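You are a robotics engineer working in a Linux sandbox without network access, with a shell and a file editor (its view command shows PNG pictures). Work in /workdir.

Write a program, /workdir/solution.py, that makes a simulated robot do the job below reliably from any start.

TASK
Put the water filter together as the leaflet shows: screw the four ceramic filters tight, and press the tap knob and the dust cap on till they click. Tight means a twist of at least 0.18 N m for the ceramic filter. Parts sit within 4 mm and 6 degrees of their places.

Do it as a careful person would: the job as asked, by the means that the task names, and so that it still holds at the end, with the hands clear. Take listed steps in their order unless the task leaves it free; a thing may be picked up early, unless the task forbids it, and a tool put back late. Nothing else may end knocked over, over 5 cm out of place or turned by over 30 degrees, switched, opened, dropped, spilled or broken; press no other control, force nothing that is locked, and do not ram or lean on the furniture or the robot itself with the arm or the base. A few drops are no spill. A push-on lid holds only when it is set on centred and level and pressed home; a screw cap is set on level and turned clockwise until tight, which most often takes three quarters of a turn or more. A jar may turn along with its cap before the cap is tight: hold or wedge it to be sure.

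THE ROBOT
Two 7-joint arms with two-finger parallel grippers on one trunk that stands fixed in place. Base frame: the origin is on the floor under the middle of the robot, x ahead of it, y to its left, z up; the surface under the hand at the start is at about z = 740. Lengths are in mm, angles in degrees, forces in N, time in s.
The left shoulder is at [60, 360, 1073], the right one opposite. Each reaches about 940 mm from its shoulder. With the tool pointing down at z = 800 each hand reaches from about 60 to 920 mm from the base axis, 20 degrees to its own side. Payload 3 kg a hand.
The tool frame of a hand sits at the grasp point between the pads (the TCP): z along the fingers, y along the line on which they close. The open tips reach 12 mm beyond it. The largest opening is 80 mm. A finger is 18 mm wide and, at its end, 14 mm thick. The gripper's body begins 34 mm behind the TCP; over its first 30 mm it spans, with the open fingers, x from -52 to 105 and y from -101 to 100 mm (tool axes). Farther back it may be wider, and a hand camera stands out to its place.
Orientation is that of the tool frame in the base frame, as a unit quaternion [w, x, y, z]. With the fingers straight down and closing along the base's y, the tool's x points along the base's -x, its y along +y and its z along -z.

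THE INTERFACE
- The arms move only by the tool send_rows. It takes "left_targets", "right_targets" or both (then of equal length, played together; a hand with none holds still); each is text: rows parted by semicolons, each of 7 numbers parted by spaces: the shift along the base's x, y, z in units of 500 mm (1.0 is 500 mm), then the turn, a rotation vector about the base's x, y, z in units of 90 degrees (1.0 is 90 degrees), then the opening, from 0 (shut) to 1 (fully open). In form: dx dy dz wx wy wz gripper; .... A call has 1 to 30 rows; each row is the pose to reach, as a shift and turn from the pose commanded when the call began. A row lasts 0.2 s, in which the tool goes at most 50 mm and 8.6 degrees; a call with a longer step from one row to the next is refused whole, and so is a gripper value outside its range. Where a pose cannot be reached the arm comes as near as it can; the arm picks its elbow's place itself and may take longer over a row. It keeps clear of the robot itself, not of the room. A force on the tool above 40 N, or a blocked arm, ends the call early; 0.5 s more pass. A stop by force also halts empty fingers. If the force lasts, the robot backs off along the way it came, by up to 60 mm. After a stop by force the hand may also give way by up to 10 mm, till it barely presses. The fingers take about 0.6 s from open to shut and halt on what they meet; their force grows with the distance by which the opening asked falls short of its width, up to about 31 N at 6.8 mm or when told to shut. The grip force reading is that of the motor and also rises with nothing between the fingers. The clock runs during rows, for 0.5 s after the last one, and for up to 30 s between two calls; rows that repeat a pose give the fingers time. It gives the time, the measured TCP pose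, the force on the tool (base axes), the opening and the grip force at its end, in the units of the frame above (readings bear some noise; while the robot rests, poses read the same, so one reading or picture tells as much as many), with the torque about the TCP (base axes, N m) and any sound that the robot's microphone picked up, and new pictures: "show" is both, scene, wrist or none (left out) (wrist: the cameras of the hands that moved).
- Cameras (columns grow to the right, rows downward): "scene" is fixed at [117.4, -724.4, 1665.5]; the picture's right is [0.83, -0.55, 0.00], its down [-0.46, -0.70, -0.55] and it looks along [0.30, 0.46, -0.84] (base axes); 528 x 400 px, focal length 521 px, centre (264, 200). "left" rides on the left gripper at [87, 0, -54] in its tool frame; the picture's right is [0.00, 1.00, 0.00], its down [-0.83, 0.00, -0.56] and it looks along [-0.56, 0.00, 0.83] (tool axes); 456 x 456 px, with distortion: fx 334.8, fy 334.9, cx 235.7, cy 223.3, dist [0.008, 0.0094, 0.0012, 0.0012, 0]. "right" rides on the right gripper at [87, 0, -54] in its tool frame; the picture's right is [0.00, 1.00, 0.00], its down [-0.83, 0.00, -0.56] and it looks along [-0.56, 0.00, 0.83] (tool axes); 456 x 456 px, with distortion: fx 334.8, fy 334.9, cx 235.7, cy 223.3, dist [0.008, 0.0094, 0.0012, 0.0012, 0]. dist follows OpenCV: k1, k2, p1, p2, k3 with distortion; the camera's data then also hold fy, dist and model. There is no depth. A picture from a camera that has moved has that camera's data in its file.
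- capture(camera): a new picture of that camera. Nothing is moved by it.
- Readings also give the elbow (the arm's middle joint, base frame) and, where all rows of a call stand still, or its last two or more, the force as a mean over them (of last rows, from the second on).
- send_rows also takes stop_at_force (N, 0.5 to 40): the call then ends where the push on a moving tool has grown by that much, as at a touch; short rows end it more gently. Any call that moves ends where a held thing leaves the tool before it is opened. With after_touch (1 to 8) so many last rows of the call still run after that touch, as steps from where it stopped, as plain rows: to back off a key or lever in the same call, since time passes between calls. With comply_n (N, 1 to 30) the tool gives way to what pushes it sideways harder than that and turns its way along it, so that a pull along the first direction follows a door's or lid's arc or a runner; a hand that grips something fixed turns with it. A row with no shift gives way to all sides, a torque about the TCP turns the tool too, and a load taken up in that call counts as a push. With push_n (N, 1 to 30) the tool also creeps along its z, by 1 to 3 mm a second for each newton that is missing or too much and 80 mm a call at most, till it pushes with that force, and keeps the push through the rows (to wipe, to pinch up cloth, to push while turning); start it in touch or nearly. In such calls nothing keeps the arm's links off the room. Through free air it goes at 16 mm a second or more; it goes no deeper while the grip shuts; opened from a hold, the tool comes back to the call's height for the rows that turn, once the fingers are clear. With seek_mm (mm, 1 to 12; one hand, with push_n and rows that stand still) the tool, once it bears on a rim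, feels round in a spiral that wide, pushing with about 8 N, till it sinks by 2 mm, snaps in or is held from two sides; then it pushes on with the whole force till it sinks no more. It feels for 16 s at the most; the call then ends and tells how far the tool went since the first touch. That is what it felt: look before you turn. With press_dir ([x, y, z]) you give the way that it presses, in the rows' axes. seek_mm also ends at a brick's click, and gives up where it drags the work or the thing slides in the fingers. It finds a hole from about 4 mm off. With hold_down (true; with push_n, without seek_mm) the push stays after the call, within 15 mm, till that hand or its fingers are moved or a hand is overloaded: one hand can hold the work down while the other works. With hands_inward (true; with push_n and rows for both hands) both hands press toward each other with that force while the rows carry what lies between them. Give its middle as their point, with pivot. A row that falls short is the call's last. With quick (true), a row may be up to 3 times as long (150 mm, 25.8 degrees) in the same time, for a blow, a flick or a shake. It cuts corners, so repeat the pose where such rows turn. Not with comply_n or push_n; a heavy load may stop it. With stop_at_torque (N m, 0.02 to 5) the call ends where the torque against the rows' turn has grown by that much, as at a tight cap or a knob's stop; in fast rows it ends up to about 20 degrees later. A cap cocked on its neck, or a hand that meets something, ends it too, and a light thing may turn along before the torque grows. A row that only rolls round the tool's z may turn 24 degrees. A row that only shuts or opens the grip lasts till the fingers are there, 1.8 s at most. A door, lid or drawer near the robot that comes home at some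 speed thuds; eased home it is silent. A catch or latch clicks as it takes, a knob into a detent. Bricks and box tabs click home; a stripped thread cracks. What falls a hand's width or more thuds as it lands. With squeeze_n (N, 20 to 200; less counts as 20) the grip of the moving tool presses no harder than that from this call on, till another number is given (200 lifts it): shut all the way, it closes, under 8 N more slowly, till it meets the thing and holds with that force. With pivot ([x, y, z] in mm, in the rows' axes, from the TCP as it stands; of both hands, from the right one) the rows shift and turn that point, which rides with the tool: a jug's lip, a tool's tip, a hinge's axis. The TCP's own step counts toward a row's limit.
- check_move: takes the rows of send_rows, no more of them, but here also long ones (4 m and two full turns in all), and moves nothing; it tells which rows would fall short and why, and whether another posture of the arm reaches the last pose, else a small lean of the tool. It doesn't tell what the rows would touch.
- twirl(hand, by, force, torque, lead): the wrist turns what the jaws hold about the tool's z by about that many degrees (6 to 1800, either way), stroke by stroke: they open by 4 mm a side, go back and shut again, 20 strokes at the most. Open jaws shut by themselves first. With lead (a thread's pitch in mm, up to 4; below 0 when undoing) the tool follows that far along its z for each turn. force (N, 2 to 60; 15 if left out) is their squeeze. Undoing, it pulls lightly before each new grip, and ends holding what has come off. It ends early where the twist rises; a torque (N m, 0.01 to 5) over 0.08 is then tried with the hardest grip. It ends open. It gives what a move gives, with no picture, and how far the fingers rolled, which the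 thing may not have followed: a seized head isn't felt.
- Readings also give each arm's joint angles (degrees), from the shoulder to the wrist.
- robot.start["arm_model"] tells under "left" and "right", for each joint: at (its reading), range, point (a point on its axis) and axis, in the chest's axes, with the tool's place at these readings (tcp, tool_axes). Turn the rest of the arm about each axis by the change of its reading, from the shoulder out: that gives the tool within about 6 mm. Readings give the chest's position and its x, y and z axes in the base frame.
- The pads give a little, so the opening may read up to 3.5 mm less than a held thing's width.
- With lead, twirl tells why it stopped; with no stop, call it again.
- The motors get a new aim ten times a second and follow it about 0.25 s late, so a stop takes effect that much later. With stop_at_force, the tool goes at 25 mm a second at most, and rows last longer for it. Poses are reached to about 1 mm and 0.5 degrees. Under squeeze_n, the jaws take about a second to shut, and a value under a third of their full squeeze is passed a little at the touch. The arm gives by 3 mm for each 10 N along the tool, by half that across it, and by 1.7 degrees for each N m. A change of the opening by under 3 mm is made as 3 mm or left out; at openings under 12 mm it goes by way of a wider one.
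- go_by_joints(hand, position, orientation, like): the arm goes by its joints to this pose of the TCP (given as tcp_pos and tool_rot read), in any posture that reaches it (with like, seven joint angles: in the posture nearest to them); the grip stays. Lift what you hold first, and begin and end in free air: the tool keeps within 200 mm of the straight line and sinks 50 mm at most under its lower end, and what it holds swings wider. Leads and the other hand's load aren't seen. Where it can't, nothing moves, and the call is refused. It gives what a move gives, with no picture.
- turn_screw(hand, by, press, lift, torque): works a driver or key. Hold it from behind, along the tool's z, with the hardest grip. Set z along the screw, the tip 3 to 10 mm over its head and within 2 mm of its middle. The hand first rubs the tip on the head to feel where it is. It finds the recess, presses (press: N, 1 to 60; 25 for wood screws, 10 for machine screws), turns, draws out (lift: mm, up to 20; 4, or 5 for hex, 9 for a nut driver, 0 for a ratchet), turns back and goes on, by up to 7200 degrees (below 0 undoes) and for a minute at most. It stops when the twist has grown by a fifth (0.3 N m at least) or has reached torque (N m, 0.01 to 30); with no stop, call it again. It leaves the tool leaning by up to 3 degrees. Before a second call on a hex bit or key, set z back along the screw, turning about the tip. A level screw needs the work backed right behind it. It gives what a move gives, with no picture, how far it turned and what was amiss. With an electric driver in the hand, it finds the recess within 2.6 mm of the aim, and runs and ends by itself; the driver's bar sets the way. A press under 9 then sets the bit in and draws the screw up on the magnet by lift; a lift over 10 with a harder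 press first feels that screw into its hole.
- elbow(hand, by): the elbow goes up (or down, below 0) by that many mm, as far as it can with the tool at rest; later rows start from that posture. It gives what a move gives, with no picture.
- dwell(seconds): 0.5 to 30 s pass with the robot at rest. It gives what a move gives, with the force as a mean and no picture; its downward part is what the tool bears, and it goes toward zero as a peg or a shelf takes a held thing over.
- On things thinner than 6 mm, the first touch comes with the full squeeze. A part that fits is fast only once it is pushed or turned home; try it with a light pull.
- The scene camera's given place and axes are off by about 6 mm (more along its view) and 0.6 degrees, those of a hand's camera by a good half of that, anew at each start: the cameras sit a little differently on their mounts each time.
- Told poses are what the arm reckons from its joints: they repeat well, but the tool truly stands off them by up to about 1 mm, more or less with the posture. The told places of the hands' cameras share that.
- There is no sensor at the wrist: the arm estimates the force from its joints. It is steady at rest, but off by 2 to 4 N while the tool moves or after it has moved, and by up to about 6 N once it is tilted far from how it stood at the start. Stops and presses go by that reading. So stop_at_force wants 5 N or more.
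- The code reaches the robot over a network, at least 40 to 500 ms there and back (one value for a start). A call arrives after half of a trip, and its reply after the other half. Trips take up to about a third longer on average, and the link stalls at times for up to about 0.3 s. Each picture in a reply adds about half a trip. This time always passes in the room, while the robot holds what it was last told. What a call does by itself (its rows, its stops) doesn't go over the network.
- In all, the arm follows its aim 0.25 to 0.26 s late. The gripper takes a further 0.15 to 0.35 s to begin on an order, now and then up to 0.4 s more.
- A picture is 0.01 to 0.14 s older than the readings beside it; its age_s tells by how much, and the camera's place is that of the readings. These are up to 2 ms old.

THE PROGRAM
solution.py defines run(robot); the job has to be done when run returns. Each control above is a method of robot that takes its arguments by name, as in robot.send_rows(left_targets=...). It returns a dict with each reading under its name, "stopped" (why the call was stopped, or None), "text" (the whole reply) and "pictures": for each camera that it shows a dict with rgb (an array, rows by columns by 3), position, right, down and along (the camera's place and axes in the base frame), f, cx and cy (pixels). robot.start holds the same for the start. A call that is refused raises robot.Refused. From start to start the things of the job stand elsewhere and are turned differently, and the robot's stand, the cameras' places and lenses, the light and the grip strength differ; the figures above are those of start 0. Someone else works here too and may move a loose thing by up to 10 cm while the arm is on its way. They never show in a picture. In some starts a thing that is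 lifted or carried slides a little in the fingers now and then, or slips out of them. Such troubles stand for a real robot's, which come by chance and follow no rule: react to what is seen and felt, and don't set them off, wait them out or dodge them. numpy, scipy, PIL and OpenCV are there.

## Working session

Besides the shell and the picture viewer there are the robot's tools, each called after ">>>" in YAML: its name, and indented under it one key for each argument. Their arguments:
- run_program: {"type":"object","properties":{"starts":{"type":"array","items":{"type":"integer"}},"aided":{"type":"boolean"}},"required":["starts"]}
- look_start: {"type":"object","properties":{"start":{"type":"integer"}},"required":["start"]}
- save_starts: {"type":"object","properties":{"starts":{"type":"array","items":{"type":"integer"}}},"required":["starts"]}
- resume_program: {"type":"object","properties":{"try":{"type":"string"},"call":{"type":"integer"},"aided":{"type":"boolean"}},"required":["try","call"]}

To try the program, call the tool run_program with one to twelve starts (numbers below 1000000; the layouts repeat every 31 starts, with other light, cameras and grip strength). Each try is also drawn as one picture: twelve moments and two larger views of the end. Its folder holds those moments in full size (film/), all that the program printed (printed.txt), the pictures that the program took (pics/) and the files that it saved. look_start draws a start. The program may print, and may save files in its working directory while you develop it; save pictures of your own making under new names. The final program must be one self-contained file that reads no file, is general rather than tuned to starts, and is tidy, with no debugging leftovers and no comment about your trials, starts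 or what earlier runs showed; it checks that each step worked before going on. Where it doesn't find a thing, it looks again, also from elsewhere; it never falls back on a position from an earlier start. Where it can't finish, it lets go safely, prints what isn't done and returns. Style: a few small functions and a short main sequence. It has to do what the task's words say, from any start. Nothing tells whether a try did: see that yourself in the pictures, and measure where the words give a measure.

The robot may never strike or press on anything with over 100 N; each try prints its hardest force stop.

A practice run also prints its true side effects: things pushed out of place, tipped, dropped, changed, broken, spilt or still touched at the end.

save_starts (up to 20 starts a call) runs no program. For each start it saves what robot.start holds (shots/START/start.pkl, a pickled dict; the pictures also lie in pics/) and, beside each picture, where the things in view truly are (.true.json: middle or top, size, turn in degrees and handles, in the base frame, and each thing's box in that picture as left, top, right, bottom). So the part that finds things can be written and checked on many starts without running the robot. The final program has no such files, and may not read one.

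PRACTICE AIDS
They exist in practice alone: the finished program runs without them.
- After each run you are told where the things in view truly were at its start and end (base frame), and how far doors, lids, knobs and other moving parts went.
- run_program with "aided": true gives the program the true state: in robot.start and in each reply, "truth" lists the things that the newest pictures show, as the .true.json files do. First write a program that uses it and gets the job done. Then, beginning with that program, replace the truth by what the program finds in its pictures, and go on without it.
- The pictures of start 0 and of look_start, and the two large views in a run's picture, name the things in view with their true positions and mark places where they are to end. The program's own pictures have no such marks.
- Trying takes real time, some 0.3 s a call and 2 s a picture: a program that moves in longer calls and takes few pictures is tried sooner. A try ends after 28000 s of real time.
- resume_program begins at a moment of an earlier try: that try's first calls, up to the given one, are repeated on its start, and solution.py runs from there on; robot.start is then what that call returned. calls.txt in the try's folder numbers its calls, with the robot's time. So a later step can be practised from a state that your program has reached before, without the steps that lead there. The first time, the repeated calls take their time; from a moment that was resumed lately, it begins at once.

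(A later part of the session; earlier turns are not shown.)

```bash
cd /workdir; cat src/f_hand.py src/g_survey.py
```

```text
SWEEP = 250


def crowding(room, least, easy):
    """A cost that is nothing for more room than easy and endless for less than least."""
    return np.where(room < least, np.inf, 6 * (np.maximum(easy - room, 0) / (easy - least)) ** 2)


class Arm:
    """One arm with its hand and camera. While it holds a part, grasp is that part's pose in the tool frame
    and width its size between the fingers.
    The offset brings the TCP's readings into line with the places told for the camera."""

    def __init__(self, robot, side, scene):
        self.robot, self.side, self.scene, self.sign = robot, side, scene, 1 if side == "left" else -1
        self.linkage, self.camera, self.asked = Linkage(robot.start, side), Camera(robot.start["pictures"][side]), 80
        self.berth = pose([330, 560 * self.sign, 1220], turn(Z, 30 * self.sign) @ DOWN)
        self.columns = [Block(pose(self.linkage.points[1] * (1, mirror, 1) - 170 * Z), [0, 0, 170], margin)
                        for mirror, margin in ((1, 80), (-1, 148))]  # the two arms stand on these
        self.other, self.held, self.grasp, self.barred = None, None, None, []
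        self.width, self.clicked, self.offset, self.chance = 0, False, np.zeros(3), np.random.default_rng(0)
        self.note(robot.start)

    def note(self, reply):
        side = self.side
        self.tool = pose(reply[side + "_tcp_pos"] + self.offset, Rotation.from_quat(np.roll(reply[side + "_tool_rot"], -1)).as_matrix())
        self.q, self.opening = np.array(reply[side + "_joint angles"]), reply[side + "_opening"]
        self.push = reply[side + "_contact_force"][2]
        self.clicked |= bool(re.search("heard:.*(snap|click)", reply["text"]))
        if self.held:
            self.held.T = self.tool @ self.grasp
            if "left the tool" in (reply["stopped"] or ""):
                part, self.held = self.held, None
                raise Trouble(f"the {part.kind} slipped")
        return reply

    def call(self, control, **arguments):
        try:
            return self.note(getattr(self.robot, control)(**arguments))
        except self.robot.Refused as refusal:
            raise Refusal(f"the {self.side} arm refused: {refusal}") from None

    def rows(self, changes, **options):
        text = ";".join(" ".join(f"{value:.5f}" for value in (*change / np.repeat([500, 90], 3), self.asked / 80)) for change in changes)
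        return self.call("send_rows", **{self.side + "_targets": text}, **options)

    def slide(self, goal, step=25, **options):
        """Moves the tool straight to the goal, by at most step in each row."""
        change = difference(self.tool, goal)
        count = min(int(max(np.linalg.norm(change[:3]) / step, np.linalg.norm(change[3:]) / 6)) + 1, 30)
        return self.rows(np.outer(np.arange(1, count + 1) / count, change), **options)

    def grip(self, opening, **options):
        self.asked = opening
        return self.rows(np.zeros((3, 6)), **options)

    @property
    def gripping(self):
        return self.opening > self.asked + 0.5

    def ease(self):
        """Takes most of a lasting downward push off."""
        if self.push > 8:
            self.rows([np.r_[0.25 * self.push * Z, 0, 0, 0]])

    def roll(self, degrees, step, **options):
        """Turns the tool clockwise as seen from above."""
        return self.rows(np.outer(np.linspace(0, degrees, int(abs(degrees) / step) + 2)[1:], [0, 0, 0, 0, 0, -1]), **options)

    @property
    def leeway(self):
        """How far the wrist may still turn clockwise, out of its whole SWEEP."""
        return SWEEP / 2 + self.sign * (self.q[6] - (self.linkage.low[6] + self.linkage.high[6]) / 2)

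    def carrying(self, target, height):
        """The tool's pose with the held part that high above the target."""
        return pose(height * Z) @ target @ inverse(self.grasp)

    def view(self):
        picture = self.robot.capture(camera=self.side)["pictures"][self.side]
        change = carry(camera_pose(picture), TCP) - self.tool[:3, 3]
        self.offset, self.tool = self.offset + change, moved(self.tool, change)
        return View(picture, self.camera, self.tool, self.opening)

    def load(self):
        """Spheres in the tool frame that cover the hand and what it holds."""
        skin = carry(self.grasp, some(150, self.held.shape.skin)[0]) if self.held else np.zeros((0, 3))
        return np.r_[hand_spheres(self.opening), np.insert(skin, 3, 2, axis=1)]

    def bulk(self, q):
        """For each posture, spheres that roughly cover the forearm and the hand."""
        return np.concatenate([self.linkage.spheres(q), placed(self.linkage.forward(q)[0], np.array([[0, 0, -60, 115]]))], axis=1)

    def own_gaps(self, q):
        """For each posture, about how far the arm keeps from the columns and from the other arm."""
        own, other = self.bulk(q), self.other.bulk(self.other.q[None])[0]
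        apart = np.linalg.norm(own[:, :, None, :3] - other[:, :3], axis=3) - own[:, :, None, 3] - other[:, 3]
        return np.minimum(apart.min((1, 2)), gaps(own[:, :-1], self.columns).min(1))

    def rate(self, goals, starts, costs):
        """Adds to the costs of tool poses that of the best posture in which the arm slides there from the
        starts. Gives these costs and the postures at the starts."""
        totals, chosen = np.full(len(goals), np.inf), np.zeros((len(goals), 7))
        for batch in np.array_split(np.argsort(costs), len(costs) // 80 + 1):
            batch = batch[costs[batch] < totals.min() + 1]
            if not len(batch):
                break
            postures, strain = self.linkage.postures(goals[batch])
            index, variant = np.nonzero(np.isfinite(strain))
            if not len(index):
                continue
            q, strain, index = postures[index, variant], strain[index, variant], batch[index]
            q_start, reached = self.linkage.solve(starts[index], q)
            room = gaps(self.linkage.spheres(q), self.scene.things() + self.scene.ground + self.columns).min(1)
            total = (costs[index] + np.maximum(strain, self.linkage.strain(q_start)) + np.where(reached, 0, np.inf)
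                     + crowding(room, 5, 40) + np.abs(q - self.q).sum(1) / 400 + 2 * self.scene.mishaps * self.chance.random(len(q))
                     + sum(30 * (np.abs(q_start - barred).max(1) < 20) for barred in self.barred))
            for i in np.argsort(-total):
                totals[index[i]], chosen[index[i]] = total[i], q_start[i]
        return totals, chosen

    def route_cost(self, route):
        """Grows with the length of a way through these postures, the more where it runs low or near things."""
        q = np.concatenate([np.linspace(a, b, int(np.abs(b - a).max() / 2) + 2) for a, b in zip(route, route[1:])])
        balls = np.concatenate([placed(self.linkage.forward(q)[0], self.load()), self.linkage.spheres(q)], axis=1)
        room = gaps(balls, self.scene.things() + self.scene.ground).min(1)
        if room.min() < min(8, room[0] - 1, room[-1] - 1):
            return np.inf
        room = np.minimum(room, self.own_gaps(q) + 10)
        steps = np.diff(balls[:, :, :3], axis=0)
        low = np.maximum(MAT + 130 - balls[1:, :, 2].min(1), 0) / 20
        return (np.linalg.norm(steps, axis=2).max(1) * (1 + (np.maximum(50 - room[1:], 0) / 12) ** 2)
                + np.linalg.norm(steps[:, :, :2], axis=2).max(1) * low).sum() + 60 * len(route)

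    def roomier(self, tool, reach):
        """No shift if the hand has room at this pose, or else the level one of that length that gives it the most."""
        shifts = np.array([pose()] + [pose(reach * turn(Z, yaw) @ X) for yaw in range(0, 360, 30)])
        return shifts[gaps(placed(shifts @ tool, self.load()), self.scene.things()).min(1).clip(max=40).argmax()]

    def routes(self, q, attempt):
        """Ways to the posture q: straight, or raised at the start, the middle and the end; wider ones with each attempt."""
        ends = np.array([self.q, (self.q + q) / 2, q])
        raised = np.array([self.roomier(pose(40 * Z) @ tool, 40 + 15 * attempt) @ pose(height * Z) @ tool
                           for tool in self.linkage.forward(ends)[0] for height in (30, 110, 200, 320)])
        scattered = np.repeat(ends, 4, axis=0) + 6 * attempt * self.chance.normal(size=(12, 7))
        starts, middles, finishes = self.linkage.solve(raised, scattered)[0].reshape(3, 4, 7)
        routes = [[self.q, *a, *b, q] for a in ([], *starts[:, None]) for b in ([], *finishes[:, None])]
        routes += [[self.q, starts[0], a, b, q] for a, b in zip(starts[2:], finishes[:2])]
        routes += [[self.q, a, b, finishes[0], q] for a, b in zip(starts[:2], finishes[2:])]
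        return routes + [[self.q, a, middle, b, q] for a, b in zip(starts, finishes) for middle in middles[1:]]

    def travel(self, goal, q):
        """Takes the tool to the goal, in about that posture, over whatever is in the way."""
        for attempt in range(6):
            routes = self.routes(q, attempt)
            costs = [self.route_cost(route) * (1 + attempt * self.chance.random()) for route in routes]
            if np.isfinite(min(costs)):
                with contextlib.suppress(Refusal):
                    return self.follow(routes[np.argmin(costs)], goal)
        self.barred.append(q)
        raise Trouble(f"the {self.side} arm finds no free way")

    def follow(self, route, goal):
        stops = np.concatenate([np.linspace(a, b, int(np.abs(b - a).max() / 60) + 2)[1:] for a, b in zip(route, route[1:])])
        for tool, posture in zip([*self.linkage.forward(stops)[0][:-1], goal], stops):
            reply = self.call("go_by_joints", hand=self.side, position=(tool[:3, 3] - self.offset).tolist(), like=posture.tolist(),
                              orientation=np.roll(Rotation.from_matrix(tool[:3, :3]).as_quat(), 1).tolist())
            if reply["stopped"]:
                raise Trouble(f"the {self.side} arm was stopped: {reply['stopped']}")

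    def go_near(self, goals, costs):
        """Travels to the cheapest of the tool poses that is in free air. Gives its index."""
        room = gaps(placed(goals, self.load()), self.scene.things() + self.scene.ground + self.columns).min(1)
        costs, postures = self.rate(goals, goals, costs + crowding(room, 15, 50))
        if not np.isfinite(costs.min()):
            raise Trouble(f"the {self.side} arm cannot get there")
        self.travel(goals[costs.argmin()], postures[costs.argmin()])
        return costs.argmin()

    def look_at(self, point, distance, azimuth=0, elevation=70):
        """A view of the point from about that distance, looking along about that direction."""
        changes = np.array(list(itertools.product((0, 40, 100), (0, -15, 15, -35, 35, -60, 60), (0, -10, 10, -20, -30))))
        goals = []
        for far, aside, down in changes + (distance, azimuth, elevation):
            looking, hand = turn(Z, aside) @ turn(Y, down) @ X, turn(Z, aside) @ turn(Y, down - 56) @ DOWN
            goals.append(pose(point - far * looking - hand @ [87, 0, -54], hand))
        self.go_near(np.array(goals), np.abs(changes) @ [0.04, 0.08, 0.15])
        return self.view()

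    @property
    def parked(self):
        return np.linalg.norm(self.tool[:3, 3] - self.berth[:3, 3]) < 20

    def park(self):
        """Goes out of the other arm's way."""
        if not self.parked:
            self.go_near(self.berth[None], np.zeros(1))

# ---------------------------------------------------------------- finding things

ASIDE = (0, 25, -25, 45, -45, 10, -10, 35)  # each new attempt at a step looks from another direction


def look_round(arm, aims):
    """The views that the arm gets of the aims, each (point, distance, azimuth, elevation)."""
    arm.other.park()
    views = []
    for aim in aims:
        try:
            views.append(arm.look_at(*aim))
        except Trouble as trouble:
            print("One view is left out:", trouble)
    return views


def sweep(arms):
    """Views of the whole mat and its surroundings."""
    middle, aside, views = arms[0].scene.mat.T[:3, 3], ASIDE[arms[0].scene.mishaps], []
    for arm in arms:
        views += look_round(arm, [(middle + (x, y * arm.sign, 0), 400, azimuth * arm.sign + aside, elevation) for x, y, azimuth, elevation in
                                  ((0, 460, 0, 80), (110, 400, 10, 55), (-20, 270, 0, 85), (110, 220, -15, 55), (0, 50, 0, 80))])
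    return views


def calibrate(arm, tank):
    """Finds the tilt of the arm's camera from views all round the tank. Gives these views."""
    aside = ASIDE[arm.scene.mishaps] - 35 * arm.sign
    views = look_round(arm, [(tank.middle + 20 * Z, 250, azimuth + aside, elevation)
                             for azimuth, elevation in ((-80, 66), (0, 50), (80, 66), (0, 85))])
    if len(views) < 3:
        raise Trouble(f"the {arm.side} hand cannot look round the tank")
    for windows, tilting in (((12, 8, 5), False), ((8, 5, 4, 3, 2, 2, 1.5), True)):
        fit(tank, tank.T, [5, 5, 0.3, 0.1, 0.1, 5], views, (), windows, calibrate=tilting)
    log("calibration", arm.side, agreement(tank, views), (arm.camera.pads - PADS).round(2), arm.camera.tilt.round(2))
    if agreement(tank, views) < 0.4:
        raise Trouble(f"the {arm.side} camera could not be calibrated on the tank")
    return views


def survey(arms):
    """Finds the mat, the leaflet, the tank and the loose parts."""
    scene, aside = arms[0].scene, ASIDE[arms[0].scene.mishaps]
    views = [view for arm in arms for view in look_round(arm, [([540, 260 * arm.sign, MAT], 540, aside, 75)])]
    scene.mat = find_mat(views)
    views += sweep(arms[::-1])
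    for arm in arms:
        arm.camera.find_pads([view for view in views if view.camera is arm.camera])
    scene.fixtures = find_leaflet(views, scene.mat)
    scene.find_tank(views)
    views += [view for arm in arms for view in calibrate(arm, scene.stack[0])]
    scene.mat = find_mat(views)
    scene.fixtures = find_leaflet(views, scene.mat) or scene.fixtures
    scene.update(views)
```

```bash
cd /workdir; cat src/h_moves.py
```

```text
# ---------------------------------------------------------------- planning a pick and a put

# The height on a part's axis at which the fingers take it, and its width there.
FROM_TOP = {"black": (76, 18), "beige": (76, 18), "plate": (31, 13.8), "washer": (13, 29.8), "filter": (75, 25.6),
            "clear": (86, 3.1), "lid": (24.8, 54), "cup": (27, 54), "plug": (36.5, 33), "cap": (14.5, 54)}
FROM_SIDE = {"knob": (28, 25.6), "filter": (38, 37.4), "black": (38, 39.8), "beige": (38, 39.8), "plug": (22, 33)}
# For lying parts in tight spots: by one end, or with the fingers turned by 90 degrees, by both ends.
AWKWARD = {"knob": [(17, 34, 90)], "plug": [(17.5, 35, 90)], "filter": [(72, 25.6, 0), (12, 37.6, 0)],
           "black": [(72, 18, 0), (12, 39.8, 0)], "beige": [(72, 18, 0), (12, 39.8, 0)]}
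Plan = collections.namedtuple("Plan", "cost arm part way grip width opening look q")
Put = collections.namedtuple("Put", "cost target hover q final")

# A seat lies at an offset from an earlier part. A part hovers over it so high, and is clear of it down to the entry height.
Seat = collections.namedtuple("Seat", "kind base offset hover entry")
SEATS = [Seat("knob", "tank", (*TAP, 64), 45, 26),
         *[Seat(kind, "tank", (*SOCKETS[kind], 50), 110, 26) for kind in ("beige", "black")],
         Seat("plate", "tank", (0, 0, 133), 45, 14),
         *[Seat("washer", "plate", (*stud, 11), 55, 27) for stud in STUDS],
         *[Seat("filter", "plate", (*stud, 19), 90, 20) for stud in STUDS],
         Seat("clear", "plate", (0, 0, 11), 110, 18),
         Seat("lid", "clear", (0, 0, 91), 45, 14),
         Seat("cup", "lid", (0, 0, 13), 45, 20),
         Seat("plug", "cup", (0, 0, 4), 50, 29),
         Seat("cap", "cup", (0, 0, 27), 45, 20)]


def backed(T, distance):
    return T @ pose([0, 0, -distance])


def spun(T, step):
    """T turned about its own z in steps of so many degrees."""
    return np.array([T @ pose(rotation=turn(Z, yaw)) for yaw in range(0, 360, step)])


def grips(part):
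    """Ways to hold the part, each as (the tool's pose in the part's frame, the width between the fingers, a cost)."""
    if part.kind in FROM_TOP and part.axis[2] > 0.6:
        height, width = FROM_TOP[part.kind]
        sides, slants = (-73.3, 73.3) if part.kind == "clear" else (0,), (0,) if part.kind == "filter" else (0, -12, 12, -24, 24, -36, 36)
        return [(backed(pose([0, y, height - 9], turn(Y, slant) @ DOWN), 9 + back), width, back + abs(slant) / 8)
                for y in sides for slant in slants for back in (0, 2)]
    if part.kind in FROM_SIDE and part.axis[2] > -0.6:
        height, width = FROM_SIDE[part.kind]
        ways = [(height, width, 0, slant, back, 0) for slant in (-72, -64, -56, 48, 56, 64, 72, 90) for back in (0, 4, 7)]
        ways += [(*hold, slant, 2, 4) for hold in [(height, width, 0), *AWKWARD[part.kind]]
                 for slant in ((-90, 90) if hold[2] else (-116, -90, -64, 64, 90, 116))]
        return [(backed(pose([0, 0, height], turn(Y, slant) @ DOWN @ turn(Z, spin)), back), width, back / 4 + cost)
                for height, width, spin, slant, back, cost in ways]
    return []


def hand_costs(arm, goals, opening, part=None, way=(0, 15, 40, 70)):
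    """How crowded the open hand is at these tool poses and on its way there along its fingers."""
    balls = np.concatenate([placed(backed(goals, distance), hand_spheres(opening)) for distance in way], axis=1)
    scene, finger = arm.scene, np.tile(np.arange(balls.shape[1] // len(way)) < 2 * len(FINGER), len(way))
    sure = gaps(balls, scene.ground + scene.stack + [part] * bool(part))
    unsure = gaps(balls, [thing for thing in scene.loose + scene.fixtures if thing is not part] + arm.columns)
    return (crowding(sure[:, finger].min(1), -1, 2.5) / 2 + crowding(unsure[:, finger].min(1), 0.5, 10)
            + crowding(np.minimum(sure, unsure)[:, ~finger].min(1), 3, 20))


def pick_plans(arm, part):
    """For each way to hold the part, the best plan for this arm to take it; the cheapest first."""
    plans, best = [], {}
    rolls = range(0, 360, 15) if part.axis[2] > 0.6 else (0, 180, -12, 12, 168, 192, -24, 24, 156, 204)
    turns = np.array([pose(rotation=turn(Z, heading(part.T[2, :2]) + roll)) for roll in rolls])
    for way, (grip, width, cost) in enumerate(grips(part)):
        goals, openings = part.T @ turns @ grip, np.minimum(width + np.array([22, 14, 8]), 80)
        costs = np.array([hand_costs(arm, goals, opening, part) + extra for opening, extra in zip(openings, (0, 0.5, 2.5))])
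        costs += cost + 12 * goals[:, 2, 1] ** 2
        plans += [Plan(total + extra, arm, part, way, tool, width, opening, look, None) for look, extra in ((90, 0), (45, 3))
                  for total, tool, opening in zip(costs.min(0), turns @ grip, openings[costs.argmin(0)]) if np.isfinite(total)]
    if plans:
        costs, postures = arm.rate(np.array([part.T @ plan.grip for plan in plans]), np.array([backed(part.T @ plan.grip, plan.look) for plan in plans]),
                                   np.array([plan.cost for plan in plans]))
        for i in np.argsort(costs)[:np.isfinite(costs).sum()]:
            best.setdefault(plans[i].way, plans[i]._replace(cost=costs[i], q=postures[i]))
    return list(best.values())


def named(scene, kind):
    return next(part for part in scene.stack if part.kind == kind)


def place_of(scene, seat):
    return named(scene, seat.base).T @ pose(seat.offset)


def free_spots(arm, part):
    """Points on the mat with room for the part around them, each with a cost."""
    scene, places, spots = arm.scene, np.insert(grid(20).reshape(-1, 2), 2, MAT, axis=1), []
    room = gaps(np.insert(places + 5 * Z, 3, part.shape.radius, axis=1), scene.things(part))
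    inside = (scene.mat.half[:2] - np.abs(carry(inverse(scene.mat.T), places)[:, :2])).min(1) > part.shape.radius + 25
    costs = np.where(inside, crowding(room, 15, 90) + np.linalg.norm(places[:, :2] - (520, 230 * arm.sign), axis=1) / 150, np.inf)
    while len(spots) < 5 and np.isfinite(costs.min()):
        spots.append((places[costs.argmin()], costs.min()))
        costs[np.linalg.norm(places - spots[-1][0], axis=1) < 70] = np.inf
    return spots


def destinations(arm, part, grip, seat):
    """Groups of poses that a part held like this could be given: the seat, standing on the mat, or lying on it.
    Each group is (poses, their costs, the height to hover at, whether this is the seat)."""
    if seat and (part.kind != "filter" or angle(grip[:3, 2], -Z) < 8):
        yield spun(place_of(arm.scene, seat), 90 if part.kind == "plate" else 15), 0, seat.hover, True
    spots, lying = free_spots(arm, part), turn(Y, 90) @ turn(Z, -heading(grip[:3, 2]))
    for rotation, detour, possible in ((np.eye(3), 8 * (part.axis[2] > 0.6), part.kind != "knob"), (lying, 14, part.kind in FROM_SIDE)):
        if possible and spots:
            poses = [resting(part.kind, turn(Z, yaw) @ rotation, place) for place, _ in spots for yaw in range(0, 360, 30)]
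            yield np.array(poses), np.repeat([cost + detour * (1 + part.detours) for _, cost in spots], 12), 50, False


def put_plan(arm, part, grip, width, seat, limit=np.inf):
    """The best place for a part that is held like this, if there is one that costs less than the limit."""
    best = Put(limit, None, None, None, False)
    for targets, costs, hover, final in destinations(arm, part, grip, seat):
        if np.min(costs) + 1 < best.cost:
            goals = targets @ grip
            costs = costs + np.maximum(hand_costs(arm, pose(1.5 * Z) @ goals, width + 9),
                                       hand_costs(arm, pose(hover / 2 * Z) @ goals, width, way=(0,)))
            costs, postures = arm.rate(goals, pose(hover * Z) @ goals, np.where(costs < best.cost, costs, np.inf))
            if costs.min() < best.cost:
                best = Put(costs.min(), targets[costs.argmin()], hover, postures[costs.argmin()], final)
    return best if best.hover else None


def choose(arms, parts, seat):
    """The plan, if any, to pick one of the parts and bring it nearer to the seat, or just away, at the least cost."""
    least, best = np.inf, None
    for part, arm in sorted(itertools.product(parts, arms), key=lambda pair: -pair[1].sign * pair[0].middle[1] - 2000 * (pair[0].axis[2] > 0.6)):
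        for plan in pick_plans(arm, part):
            if plan.cost + 2 < least and (put := put_plan(arm, part, plan.grip, plan.width, seat, least - plan.cost)):
                least, best = plan.cost + put.cost, plan
        if least < 8 and not arm.scene.mishaps:
            break
    if best: log("plan", best.part.kind, best.part.middle.round(), least, best.cost, best.arm.side, angle(best.grip[:3, 2], -Z), best.q.round())
    return best


def blockers(arms, parts, seat):
    """The loose parts that are in the way of the best grip on one of these."""
    scene = arms[0].scene
    loose, scene.loose = scene.loose, parts
    plan, scene.loose = choose(arms, parts, seat), loose
    if not plan:
        return []
    balls = placed(np.array([backed(plan.part.T @ plan.grip, distance) for distance in (0, 30, 70)]), hand_spheres(plan.opening))
    return [part for part in loose if part is not plan.part and gaps(balls, [part]).min() < 5]


def shoves(arm, part):
    """Ways to push the part into the open with the shut fingers, a lying one only lengthwise: the tool's poses
    at the start and at the end, and the costs."""
    scene, skin, ways = arm.scene, carry(part.T, part.shape.skin), []
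    hands = [turn(Z, yaw) @ turn(Y, slant) @ DOWN for yaw in range(0, 360, 15) for slant in range(-45, 46, 15)]
    for yaw in range(0, 360, 45) if abs(part.axis[2]) > 0.6 else heading(part.axis) + np.array([0, 180]):
        ahead = turn(Z, yaw) @ X
        behind = part.middle + ahead * (((skin - part.middle) @ ahead).min() - 22)
        tip = np.r_[behind[:2], skin[:, 2].min() + min(np.ptp(skin[:, 2]) / 2 + 2, 16)]
        starts = np.array([backed(pose(tip, hand), 9) for hand in hands])
        costs = hand_costs(arm, starts, 0, part)
        scene.loose.remove(part)
        for distance in range(25, 126, 25):
            ends, room = pose(distance * ahead) @ starts, gaps(np.insert(skin + distance * ahead, 3, 0, axis=1), scene.stack + scene.fixtures).min()
            costs = np.maximum(costs, hand_costs(arm, ends, 0, way=(0,)) + crowding(room, -3, 5))
            astray = max(scene.mat.distance(part.middle + distance * ahead - 20 * Z), 0)
            ways.append((starts, ends, costs + crowding(room, 5, 60) + astray / 3 + 1500 / distance))
        scene.loose.append(part)
    return map(np.concatenate, zip(*ways))
```

```bash
cd /workdir; cat src/i_steps.py
```

```text
# ---------------------------------------------------------------- the steps

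SQUEEZED = {"washer": 26.8, "plug": 21}  # the openings to ask for with the soft parts
BLIND = ("knob", "plate", "lid")  # these hide their seat from the hand that holds them
PROUD = {"knob": 3, "cap": 5, "filter": 6}  # how far these stand out till they are pressed or screwed home
PITCH = 2
FEELERS = [np.zeros(3)] * 2 + [radius * turn(Z, yaw) @ X for radius, step in ((1.5, 60), (3, 40)) for yaw in range(0, 360, step)]


def check_grasp(arm, view):
    """Measures how the held part sits between the fingers. Most likely it has at most slid down a little."""
    part, downward = arm.held, arm.tool @ pose(rotation=turn(Y, heading(-arm.tool[2, [2, 0]])))
    squash = inverse(arm.grasp) @ np.diag([1, (arm.opening + 0.8) / arm.width if part.kind in SQUEEZED else 1, 1, 1]) @ arm.grasp
    seen = Part(part.kind, arm.tool @ arm.grasp @ squash)
    score = refine(seen, [view], arm.scene.things(), downward, seen.T, [0.3, 0.5, 2, 0.3, 0.3, 0.3], [2, 0.7, 6, 2, 10, 1], 8, 0.2)
    log("grasp", part.kind, score, difference(arm.grasp, inverse(arm.tool) @ seen.T @ inverse(squash)).round(1), "opening", arm.opening)
    if score < 0.15 or not arm.gripping:
        raise Trouble(f"the {part.kind} is not in the hand as it should be")
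    part.T = seen.T @ inverse(squash)
    arm.grasp = inverse(arm.tool) @ part.T


def locate(arm, base, views):
    if not arm.scene.locate(base, views, *[arm.held] * bool(arm.held)):
        raise Trouble(f"the {base.kind} is not where it was")


def two_views(arm):
    """A view from here and one from farther back."""
    near = arm.view()
    arm.slide(backed(arm.tool, 45))
    return [near, arm.view()]


def preview(plan, seat):
    """Locates the seat with the empty hand, from where it is going to hover."""
    arm = plan.arm
    put = put_plan(arm, plan.part, plan.grip, plan.width, seat)
    if put and put.final:
        arm.grip(80)
        arm.travel(pose(put.hover * Z) @ put.target @ plan.grip, put.q)
        locate(arm, named(arm.scene, seat.base), two_views(arm))


def take(plan):
    """Grips the part, looking at it again on the way."""
    arm, part, views = plan.arm, plan.part, []
    arm.grip(plan.opening)
    arm.travel(backed(part.T @ plan.grip, plan.look), plan.q)
    for distance, step in ((30, 25), (0, 4)):
        views.append(arm.view())
        before = part.T
        score = arm.scene.settle(part, views, snap=False)
        log("look", part.kind, score, grade(part, views[-1:], arm.scene.things(part)), difference(before, part.T).round(1))
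        if score < (0.35 if distance else 0.25) or grade(part, views[-1:], arm.scene.things(part)) < 0.17:
            raise Trouble(f"the {part.kind} is not where it was")
        goal = backed(part.T @ plan.grip, distance)
        arm.slide(goal, step, stop_at_force=10)
        if np.linalg.norm(difference(arm.tool, goal)[:3]) > (3 if part.axis[2] > 0.6 else 8):
            raise Trouble(f"the hand did not get to the {part.kind}")
    miss = carry(inverse(arm.tool), goal[:3, 3]) * (1, 0, 1)
    stopped = arm.grip(SQUEEZED.get(part.kind, 0))["stopped"]
    if stopped and arm.grip(arm.asked)["stopped"] or not arm.gripping:
        raise Trouble(f"the fingers did not get hold of the {part.kind}")
    log("gripped", arm.opening, plan.width, miss.round(1))
    arm.scene.loose.remove(part)
    arm.held, arm.grasp, arm.width = part, pose(miss) @ inverse(plan.grip), plan.width


def release(arm):
    """Opens the fingers a little and draws them back."""
    arm.held = None
    arm.ease()
    arm.grip(min(max(arm.opening, arm.width) + 9, 80))
    arm.slide(backed(arm.tool, 45), 10, stop_at_force=20)


def set_down(arm, put):
    """Sets the held part on the mat."""
    part = arm.held
    arm.travel(arm.carrying(put.target, put.hover), put.q)
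    with contextlib.suppress(Trouble):
        check_grasp(arm, arm.view())
    arm.slide(arm.carrying(put.target, -2), 4, stop_at_force=8)
    log("down", difference(put.target, part.T).round(1))
    release(arm)
    part.T, part.detours = put.target, part.detours + 1
    arm.scene.loose.append(part)


def lower(arm, target, deep):
    """Lowers the held part to less than deep above the target, feeling round for the way in where it meets a rim."""
    for shift in FEELERS:
        aim = pose(shift) @ target
        arm.slide(arm.carrying(aim, arm.held.T[2, 3] - aim[2, 3]))
        arm.slide(arm.carrying(aim, -1.5), 2, stop_at_force=10)
        log("down", difference(target, arm.held.T).round(1), arm.push)
        if arm.held.T[2, 3] - target[2, 3] < deep:
            return
        arm.slide(moved(arm.tool, 4 * Z))
    raise Trouble(f"the {arm.held.kind} does not go into its seat")


def press(arm, forces=(26,)):
    """Presses down, with one force after the other, till there is a click."""
    for force in forces:
        if not arm.clicked:
            arm.slide(moved(arm.tool, -15 * Z), 1, stop_at_force=force)
            arm.ease()
    return arm.clicked


def poke(arm, part):
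    """Presses on the middle of the part's top with the lowest edge of the shut fingers till it clicks."""
    top = carry(part.T, part.shape.height * Z)
    edge = arm.tool[:3, :3] @ [np.clip(-90 * arm.tool[2, 0], -8, 8), 0, 12]
    arm.grip(0)
    for height in (20, 2):
        arm.slide(pose(top + height * Z - edge, arm.tool[:3, :3]), 10, stop_at_force=10)
    press(arm, (26, 32, 38))
    arm.slide(moved(arm.tool, 20 * Z))
    return arm.clicked


def regrip(arm, position):
    """Opens the fingers, turns them back as far as the wrist allows and shuts them at that position."""
    arm.ease()
    arm.grip(max(38, arm.opening + 9))
    arm.slide(pose(position, arm.tool[:3, :3]))
    arm.roll(-np.clip(SWEEP - arm.leeway, 1, 270), 22)
    arm.grip(0)


def screw(arm, place):
    """Screws the held filter tight, stroke by stroke. The push keeps the plate and the tank from turning along."""
    proud = np.clip(arm.held.T[2, 3] - place[2, 3], 0, PROUD["filter"])
    arm.held, middle, snug = None, arm.tool[:2, 3], False
    for stroke in range(24):
        if not stroke or arm.leeway < 30 or arm.opening > 28:
            regrip(arm, [*middle, place[2, 3] + 78.5 + max(proud, 0)])
        if not 22 < arm.opening < 28:
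            return False
        start, (sweep, step, twist) = heading(arm.tool[:, 0]), (28, 1.5, 0.35) if snug else (np.clip(arm.leeway, 10, SWEEP), 9, 0.26)
        arm.rows(np.zeros((4, 6)), push_n=14)
        stopped = arm.roll(sweep, step, push_n=14, stop_at_torque=twist)["stopped"]
        proud -= PITCH * ((start - heading(arm.tool[:, 0]) + 30) % 360 - 30) / 360
        log("stroke", proud, arm.tool[:3, 3].round(1), arm.opening, arm.q.round())
        if snug and stopped and proud < 1.5:
            arm.rows(np.zeros((4, 6)), push_n=18)
            arm.roll(5, 1.5, push_n=18)
            return True
        snug = bool(stopped)
    return False


def sits(part, place):
    """Whether the part is in that place, if not yet fast."""
    off = part.T[:3, 3] - place[:3, 3]
    return np.hypot(*off[:2]) < 3.5 and abs(off[2]) < 4 + PROUD.get(part.kind, 0) and angle(part.axis, Z) < 5


def inspect(arm, part, place):
    """Checks by sight that the part has come to rest in its place."""
    score = refine(part, two_views(arm), arm.scene.things(part), pose(part.middle), place, [1.5, 1.5, 0.3, 0.1, 0.1, 2], [3, 3, 6, 8, 8, 3])
    log("inspect", part.kind, score, difference(place, part.T).round(1))
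    return score > 0.25 and sits(part, place)


def insert(arm, seat, put):
    """Brings the held part into its seat. Gives its pose there."""
    part, base = arm.held, named(arm.scene, seat.base)
    relative = inverse(base.T) @ put.target
    arm.travel(arm.carrying(put.target, put.hover), put.q)
    views = []
    for _ in range(2):
        views.append(arm.view())
        check_grasp(arm, views[-1])
        if part.kind not in BLIND:
            locate(arm, base, views)
        arm.slide(arm.carrying(base.T @ relative, seat.entry), 10, stop_at_force=10)
    lower(arm, base.T @ relative, (seat.entry - 6 + PROUD.get(part.kind, 0)) / 2)
    return base.T @ relative


def fasten(arm, place):
    """Makes the held part fast in its place, lets go of it and checks it."""
    scene, part = arm.scene, arm.held
    fast = part.kind in PROUD and (screw(arm, place) if part.kind == "filter" else press(arm))
    release(arm)
    if not fast and (not inspect(arm, part, place) or part.kind == "filter"):
        scene.loose.append(part)
        raise Trouble(f"the {part.kind} does not sit as it should")
    if not fast and part.kind in PROUD and not poke(arm, part):
        scene.flaws.append(f"the {part.kind} did not click")
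    part.T = place
    scene.stack.append(part)
    if part.kind == "filter":
        scene.locate(named(scene, "plate"), two_views(arm))


def shove(arms, parts):
    """Pushes one of the parts into the open."""
    for part, arm in sorted(itertools.product(parts, arms), key=lambda pair: -pair[1].sign * pair[0].middle[1]):
        starts, ends, costs = shoves(arm, part)
        costs, postures = arm.rate(ends, backed(starts, 70), costs)
        if np.isfinite(costs[best := costs.argmin()]):
            log("shove", part.kind, part.middle.round(), costs[best], arm.side, starts[best][:3, 3].round(), ends[best][:3, 3].round())
            arm.other.park()
            arm.grip(0)
            arm.travel(backed(starts[best], 70), postures[best])
            for goal in (starts[best], ends[best]):
                arm.slide(goal, 5, stop_at_force=12)
            return


def mount(arms, seat):
    """Fills the seat, by way of a spot on the mat if the part has to be stood up or gripped anew.
    If the part is hemmed in, its neighbours are set aside first, or it is pushed into the open."""
    scene = arms[0].scene
    for _ in range(5):
        parts, place = [part for part in scene.loose if part.kind == seat.kind], place_of(scene, seat)
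        if not parts:
            raise Trouble(f"no {seat.kind} was found")
        plan = choose(arms, [part for part in parts if sits(part, place)] or parts, seat) or choose(arms, blockers(arms, parts, seat), None)
        if not plan:
            shove(arms, parts)
            raise Trouble(f"the {seat.kind} could not be gripped where it was")
        arm, goal = plan.arm, seat if plan.part.kind == seat.kind else None
        arm.other.park()
        if goal and seat.kind in BLIND:
            preview(plan, seat)
        take(plan)
        arm.clicked = False
        if goal and seat.kind != "plate" and sits(arm.held, place):
            return fasten(arm, place)
        arm.slide(moved(arm.tool, 45 * Z), 10)
        check_grasp(arm, arm.view())
        put = put_plan(arm, arm.held, inverse(arm.grasp), arm.width, goal)
        if not put:
            raise Trouble(f"there is no place for the {arm.held.kind} as it is held")
        log("put", put.cost, put.final, put.target[:3, 3].round(), put.q.round())
        if put.final:
            return fasten(arm, insert(arm, seat, put))
        set_down(arm, put)
    raise Trouble(f"no grip brings the {seat.kind} to its seat")


def skew(arm):
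    """How far the tank, told by its knob, is turned against the plate."""
    scene = arm.scene
    tank, knob = named(scene, "tank"), named(scene, "knob")
    toward = heading(tank.middle - knob.middle) + ASIDE[scene.mishaps]
    views = look_round(arm, [(carry(tank.T, (45, 0, 130)), 280, toward + aside, 66) for aside in (-70, 70)])
    if len(views) < 2:
        raise Trouble("the hand cannot look round the tap")
    locate(arm, named(scene, "plate"), views)
    seen = Part("knob", knob.T)
    score = track(seen, views, scene.things(knob), tank.T, 0, 40)
    log("skew", score, difference(knob.T, seen.T).round(1))
    if score < 0.3:
        raise Trouble("the knob is not seen on the tap")
    return difference(knob.T, seen.T)[5]


def square(arms):
    """Screwing turns the plate a little on the tank. Two fingers between the filters' heads turn it back."""
    arm = min(arms, key=lambda arm: arm.parked)
    plate, play = named(arm.scene, "plate"), 14.5  # the fingers turn so far before they meet the heads
    arm.grip(59)
    for _ in range(3):
        if abs(degrees := skew(arm)) < 2:
            return
        goals = spun(plate.T @ pose(97 * Z, DOWN), 90)
        goal = goals[arm.go_near(backed(goals, 40), np.zeros(4))]
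        arm.slide(goal, 5, stop_at_force=10)
        arm.roll(-degrees - np.copysign(play, degrees), 1.5, stop_at_force=15)
        arm.scene.move_stack(plate, plate.T @ pose(rotation=turn(Z, degrees)))
        arm.roll(np.copysign(play, degrees), 5)
        arm.slide(backed(arm.tool, 40))
    arm.scene.flaws += ["the plate is not square on the tank"] * int(abs(skew(arm)) > 4)


# ---------------------------------------------------------------- getting over trouble

def let_go(arm):
    """Sets down what the hand still holds, or else draws it back."""
    part, arm.held = arm.held, None
    arm.grip(arm.asked)
    if not (part and arm.gripping):
        return release(arm)
    arm.held = part
    arm.slide(moved(arm.tool, 45 * Z), 10, stop_at_force=20)
    put = put_plan(arm, part, inverse(arm.grasp), arm.width, None)
    if not put:
        raise Trouble(f"the {part.kind} cannot be set down")
    set_down(arm, put)


def recover(arms, seat):
    """Empties the hands and looks again: first round the place of the trouble, then all over the table."""
    scene, hunches = arms[0].scene, [Part(seat.kind, place_of(arms[0].scene, seat))]
    for arm in [arm for arm in arms if not arm.parked]:
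        spot = scene.floor(arm.tool[None, :2, 3])[0]
        let_go(arm)
        looker = max(arms, key=lambda arm: arm.sign * spot[1])
        aims = [(spot, 330, ASIDE[scene.mishaps] + azimuth, elevation) for azimuth, elevation in ((-60, 62), (0, 82), (60, 62))]
        scene.update(look_round(looker, aims), hunches)
    if scene.mishaps > 2 or all(part.kind != seat.kind for part in scene.loose):
        scene.update(sweep(arms), hunches)


def persist(arms, step, *arguments):
    """Tries a step several times."""
    scene = arms[0].scene
    for scene.mishaps in range(len(ASIDE)):
        try:
            if scene.mishaps and arguments:
                recover(arms, *arguments)
            return step(arms, *arguments)
        except Trouble as trouble:
            print("Trouble:", trouble)
            log("TROUBLE", trouble)
    raise Trouble("too much trouble with one step")


def run(robot):
    scene = Scene()
    arms = Arm(robot, "right", scene), Arm(robot, "left", scene)
    arms[0].other, arms[1].other = arms[1], arms[0]
    try:
        persist(arms, survey)
        for seat in SEATS:
            if seat.kind == "clear":
                try:
                    persist(arms, square)
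                except Trouble:
                    scene.flaws.append("the plate could not be checked for being square")
            persist(arms, mount, seat)
    except Trouble as trouble:
        scene.flaws.append(f"{trouble}; not mounted: " + ", ".join(seat.kind for seat in SEATS[max(len(scene.stack) - 1, 0):]))
    for arm in sorted(arms, key=lambda arm: arm.parked):
        try:
            if arm.held or not arm.parked:
                let_go(arm)
            arm.park()
        except Trouble as trouble:
            scene.flaws.append(str(trouble))
    print("Not done: " + "; ".join(scene.flaws) if scene.flaws else "The water filter is put together.")
```

```bash
cd /workdir; cat tmp/dev_head2.py tmp/dev_main.py; cat tmp/t28.py; cat tmp/sum.py; cat tmp/lg.sh; cat tmp/surveys.txt; ls runs; ls tmp | head -100
```

```text
import pickle,time,os,hashlib,glob
LOG=open('log.txt','w');T00=time.process_time();W00=time.time()
def log(*a):
    print('%4d'%(time.process_time()-T00),*[round(float(x),2) if isinstance(x,(float,np.floating)) else x for x in a],file=LOG,flush=True)
np.set_printoptions(suppress=True,linewidth=170)
SHOTS=[];TRUTH=[];CALLS=[0];ARMS=[]
def snapshot(robot):
    s=ARMS[0].scene
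    return dict(mat=(s.mat.T,s.mat.half),leaf=[(b.T,b.half) for b in s.fixtures],stack=[(p.kind,p.T) for p in s.stack],loose=[(p.kind,p.T) for p in s.loose],
        arms={a.side:dict(pads=a.camera.pads,tilt=a.camera.tilt,gains=a.camera.gains,asked=a.asked,held=a.held and (a.held.kind,a.held.T),grasp=a.grasp) for a in ARMS},
        start={k:v for k,v in robot.start.items() if k in('arm_model','chest position','chest axes')},calls=CALLS[0])
def restore(d,arms):
    s=arms[0].scene;s.mat=Block(*d['mat']);s.fixtures=[Block(*b) for b in d['leaf']];s.stack=[Part(*p) for p in d['stack']];s.loose=[Part(*p) for p in d['loose']]
    for a in arms:
        e=d['arms'][a.side];a.camera.pads,a.camera.tilt,a.camera.gains,a.asked,a.grasp=e['pads'],e['tilt'],e['gains'],e['asked'],e['grasp'];a.held=e['held'] and Part(*e['held'])
def checkpoint(robot,name):
    pickle.dump(snapshot(robot),open('state_%d.pkl'%CALLS[0],'wb'));log('==',name,'wall',int(time.time()-W00),'call',CALLS[0])
def hook(robot):
    capture,oldview=robot.capture,Arm.view;got=[0]
    class Proxy:
        def __getattr__(s,k): return getattr(robot,k)
        def capture(s,**a): got[0]=capture(**a);return got[0]
    def view(self):
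        self.robot=Proxy();v=oldview(self);c=got[0];p=c['pictures'][self.side];CALLS[0]+=1
        if 'truth' in c: TRUTH[:]=c['truth']
        pickle.dump(dict(side=self.side,pic=p,tool=self.tool,q=self.q,opening=self.opening,gains=self.camera.gains,pads=self.camera.pads,tilt=self.camera.tilt,truth=c.get('truth'),snap=snapshot(robot),
             held=self.held and (self.held.kind,self.tool@self.grasp),parts=[(t.kind,t.T) for t in (self.scene.stack+self.scene.loose if self.scene else [])]),open('v%03d.pkl'%len(SHOTS),'wb'))
        SHOTS.append(0);LOG.write('v%d'%(len(SHOTS)-1))
        return v
    Arm.view=view
    oldcheck=check_grasp
    def check(arm,view):
        oldcheck(arm,view)
        t=[t for t in TRUTH if np.linalg.norm(t['centre']-arm.held.middle)<15]
        if t: log('     truth-est',(t[0]['centre']-arm.held.middle).round(1),'tilt',t[0]['tilt'],round(angle(arm.held.axis,Z)))
    globals()['check_grasp']=check
    old=Arm.call
    def call(self,control,**a):
        try: r=old(self,control,**a)
        except Trouble as e:
            log('  REFUSED',control,self.q.round().tolist(),'->',np.round(a.get('like',0)).tolist(),np.round(a.get('position',0)).tolist(),e);raise
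        CALLS[0]+=1
        snd=[l for l in r['text'].split('\n') if l.startswith('heard')]
        if r['stopped'] or snd or control not in('send_rows','go_by_joints'): log('  call',CALLS[0],control,{k:v for k,v in a.items() if 'targets' not in k and k not in('position','like','orientation')},'|',(r['stopped'] or '')[:95],snd,r[self.side+'_contact_force'],self.tool[:3,3].round(1))
        self.last=r
        return r
    Arm.call=call

# dev wrappers
_survey,_mount,_run=survey,mount,run
def survey(arms):
    robot=arms[0].robot;scene=arms[0].scene;ARMS[:]=arms
    key='/workdir/tmp/cache3_'+hashlib.md5(np.round(robot.start['pictures']['right']['position']+robot.start['pictures']['left']['position'],1).tobytes()).hexdigest()[:8]+'.pkl'
    if RESUME: restore(RESUME[0],arms);SEATS[:]=SEATS[len(scene.stack)-1:]
    elif USE_CACHE and os.path.exists(key): restore(pickle.load(open(key,'rb')),arms)
    else:
        _survey(arms);pickle.dump(snapshot(robot),open(key,'wb'))
    log([(p.kind,*p.middle.round().astype(int).tolist()) for p in scene.stack+scene.loose])
    log('leaflet',[carry(b.T,box_corners((-b.half[0],b.half[0]),(-140,),(100,))).round().tolist() for b in scene.fixtures])
def mount(arms,seat):
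    checkpoint(arms[0].robot,seat[:3]);_mount(arms,seat)
    if TRUTH and seat.kind in('clear','cap'):
        two_views([a for a in arms if not a.parked][0])
        log('truth',[(t['name'][-9:],*np.round(t['centre']).astype(int).tolist(),int(t['yaw']),t['tilt']) for t in TRUTH if (t['centre'][2]>810 and 'washer' not in t['name'])])
RESUME=[];USE_CACHE=True
def run(robot):
    if robot.start['time_s']>0:
        d=pickle.load(open(open('/workdir/tmp/resume.txt').read().strip(),'rb'));d=d.get('snap',d);CALLS[0]=d['calls'];RESUME.append(d)
        robot.start={**robot.start,**d['start'],'pictures':pickle.load(open('/workdir/shots/0/start.pkl','rb'))['pictures']}
    hook(robot);_run(robot);log('end',CALLS[0])
from t25 import *
import vlib
for run in sys.argv[1:]:
    V,s=surveyviews(run);s.fixtures=find_leaflet(V,s.mat);s.loose=[];t0=time.time()
    T=truthparts([t for v in V for t in v.d['truth'] or []]);out=[]
    if not T: continue
    for kind,count in COUNTS.items():
        G=s.guesses(kind,V,2*count+3);res=[]
        for r,p in enumerate(G):
            if near:=s.showing(p,V):
                sc=s.settle(p,near);t=[t for t in T if t.kind==kind and np.linalg.norm(t.middle-p.middle)<4]
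                res.append((sc,r,p,t and t[0]))
        res.sort(key=lambda e:-e[0]);found=[];good={};bad=0
        for sc,r,p,t in res:
            if s.has_room(p,found):
                if t: good[id(t)]=(sc,r);found.append(p)
                else: bad=max(bad,sc)
        s.loose+=found;n=sum(t.kind==kind for t in T)
        out.append('%s %d/%d %.2f r%d (%.2f)'%(kind[:4],len(good),n,min([g[0] for g in good.values()]+[1]),max([g[1] for g in good.values()]+[0]),bad))
    print(run[-2:],' | '.join(out),'%.0fs'%(time.time()-t0),flush=True)
import sys,glob,re,os
for d in sorted(sum([glob.glob(f'/workdir/runs/{a}*') for a in sys.argv[1:]],[])):
    if not os.path.exists(d+'/log.txt'): continue
    print('#####',os.path.basename(d),'layout',int(d.split('start')[1])%31)
    step='';v=''
    for n,l in enumerate(open(d+'/log.txt'),1):
        m=re.match(r'(v\d+)*',l);vs=re.findall(r'v\d+',m.group(0));v=vs[-1] if vs else v;l=l[m.end():].strip()
        if '==' in l: step=l.split("'")[1]+'@'+l.split()[-1]
        if re.search('TROUBLE|thud|crack| truth \[| end |passed its limit',l):
            l=re.sub(r'stopped in row \d+ \(\w+ hand\): |the commanded pose.*?\[|call \d+ |np.float64','',l)
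            if ' truth [' in l: l=re.sub(r"\('\w* ?(\w+)', ",r'\1(',l).replace(', ',',')
            print(n,v,step,l[:420 if 'truth' in l else 170])
#!/bin/sh
# lg.sh RUN from,to  : compact log
sed -n "$2p" /workdir/runs/$1/log.txt | sed 's/; the comm[^[]*\[/ [/; s/stopped in row //; s/(right hand): //; s/(left hand): //; s/the force on the tool changed by as much as was asked/force/; s/the torque grew by the amount asked/torque/; s/send_rows //; s/stop_at_//g' | cut -c1-${3:-150}
028_start49 028_start50 028_start60 028_start92 022_start62 022_start64 022_start66 022_start67 022_start68 022_start69 025_start40
003_start6
004_start0
005_start13
005_start17
006_start30
007_start33
007_start35
007_start37
007_start40
007_start46
007_start54
008_start61
009_start31
009_start33
009_start34
009_start35
009_start37
009_start39
009_start40
009_start61
010_start34
011_start34
012_start34
013_start34
014_start34
015_start34
016_start34
017_start32
017_start34
018_start32
019_start32
020_start32
021_start36
022_start62
022_start64
022_start66
022_start67
022_start68
022_start69
023_start66
024_start69
025_start40
025_start64
025_start66
026_start67
026_start69
027_start62
027_start66
027_start67
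027_start68
028_start49
028_start50
028_start60
028_start92
a.png
b.png
ba.py
base0.py
cache2_67ec44d3.pkl
cache3_3fcb8cb4.pkl
cache3_42a6a13c.pkl
cache3_4822ab09.pkl
cache3_67e48fdc.pkl
cache3_67ec44d3.pkl
cache3_6c88e178.pkl
cache3_828bbe76.pkl
cache3_92da93e2.pkl
cache3_b7474390.pkl
cache3_c9cf5c0a.pkl
cache3_dd7b4598.pkl
cache3_ea7568c1.pkl
cache3_f3ab97a7.pkl
cache_67ec44d3.pkl
dev_head.py
dev_head2.py
dev_main.py
dev_survey.py
devlib.py
ed.py
exp1.py
exp2.py
exp3.py
exp4.py
exp5.py
geo.py
h.py
kin0.py
lg.sh
mem.pid
mem.txt
mkstate.py
mock.py
mock1.txt
mocksol.py
mocktest.py
mont.py
mv.py
o1.txt
o2.txt
pads.pkl
prof
rect.py
resume.txt
scenes0.png
scenes12.png
scenes24.png
shape0.py
show.py
src_016
sum.py
survey.pkl
survey.py
surveys.txt
sv.py
t1.py
t10.py
t11.py
t12.py
t13.py
t14.py
t15.py
t16.py
t2.py
t20.py
t21.py
t22.py
t23.py
t24.py
t25.py
t26.py
t27.py
t28.py
t3.py
t4.py
t5.py
t6.py
t7.py
t8.py
t9.py
tr.py
u1.py
u10.py
u2.py
u3.py
u4.py
u5.py
u6.py
u7.py
u8.py
u9.py
vlib.py
yaw.py
```

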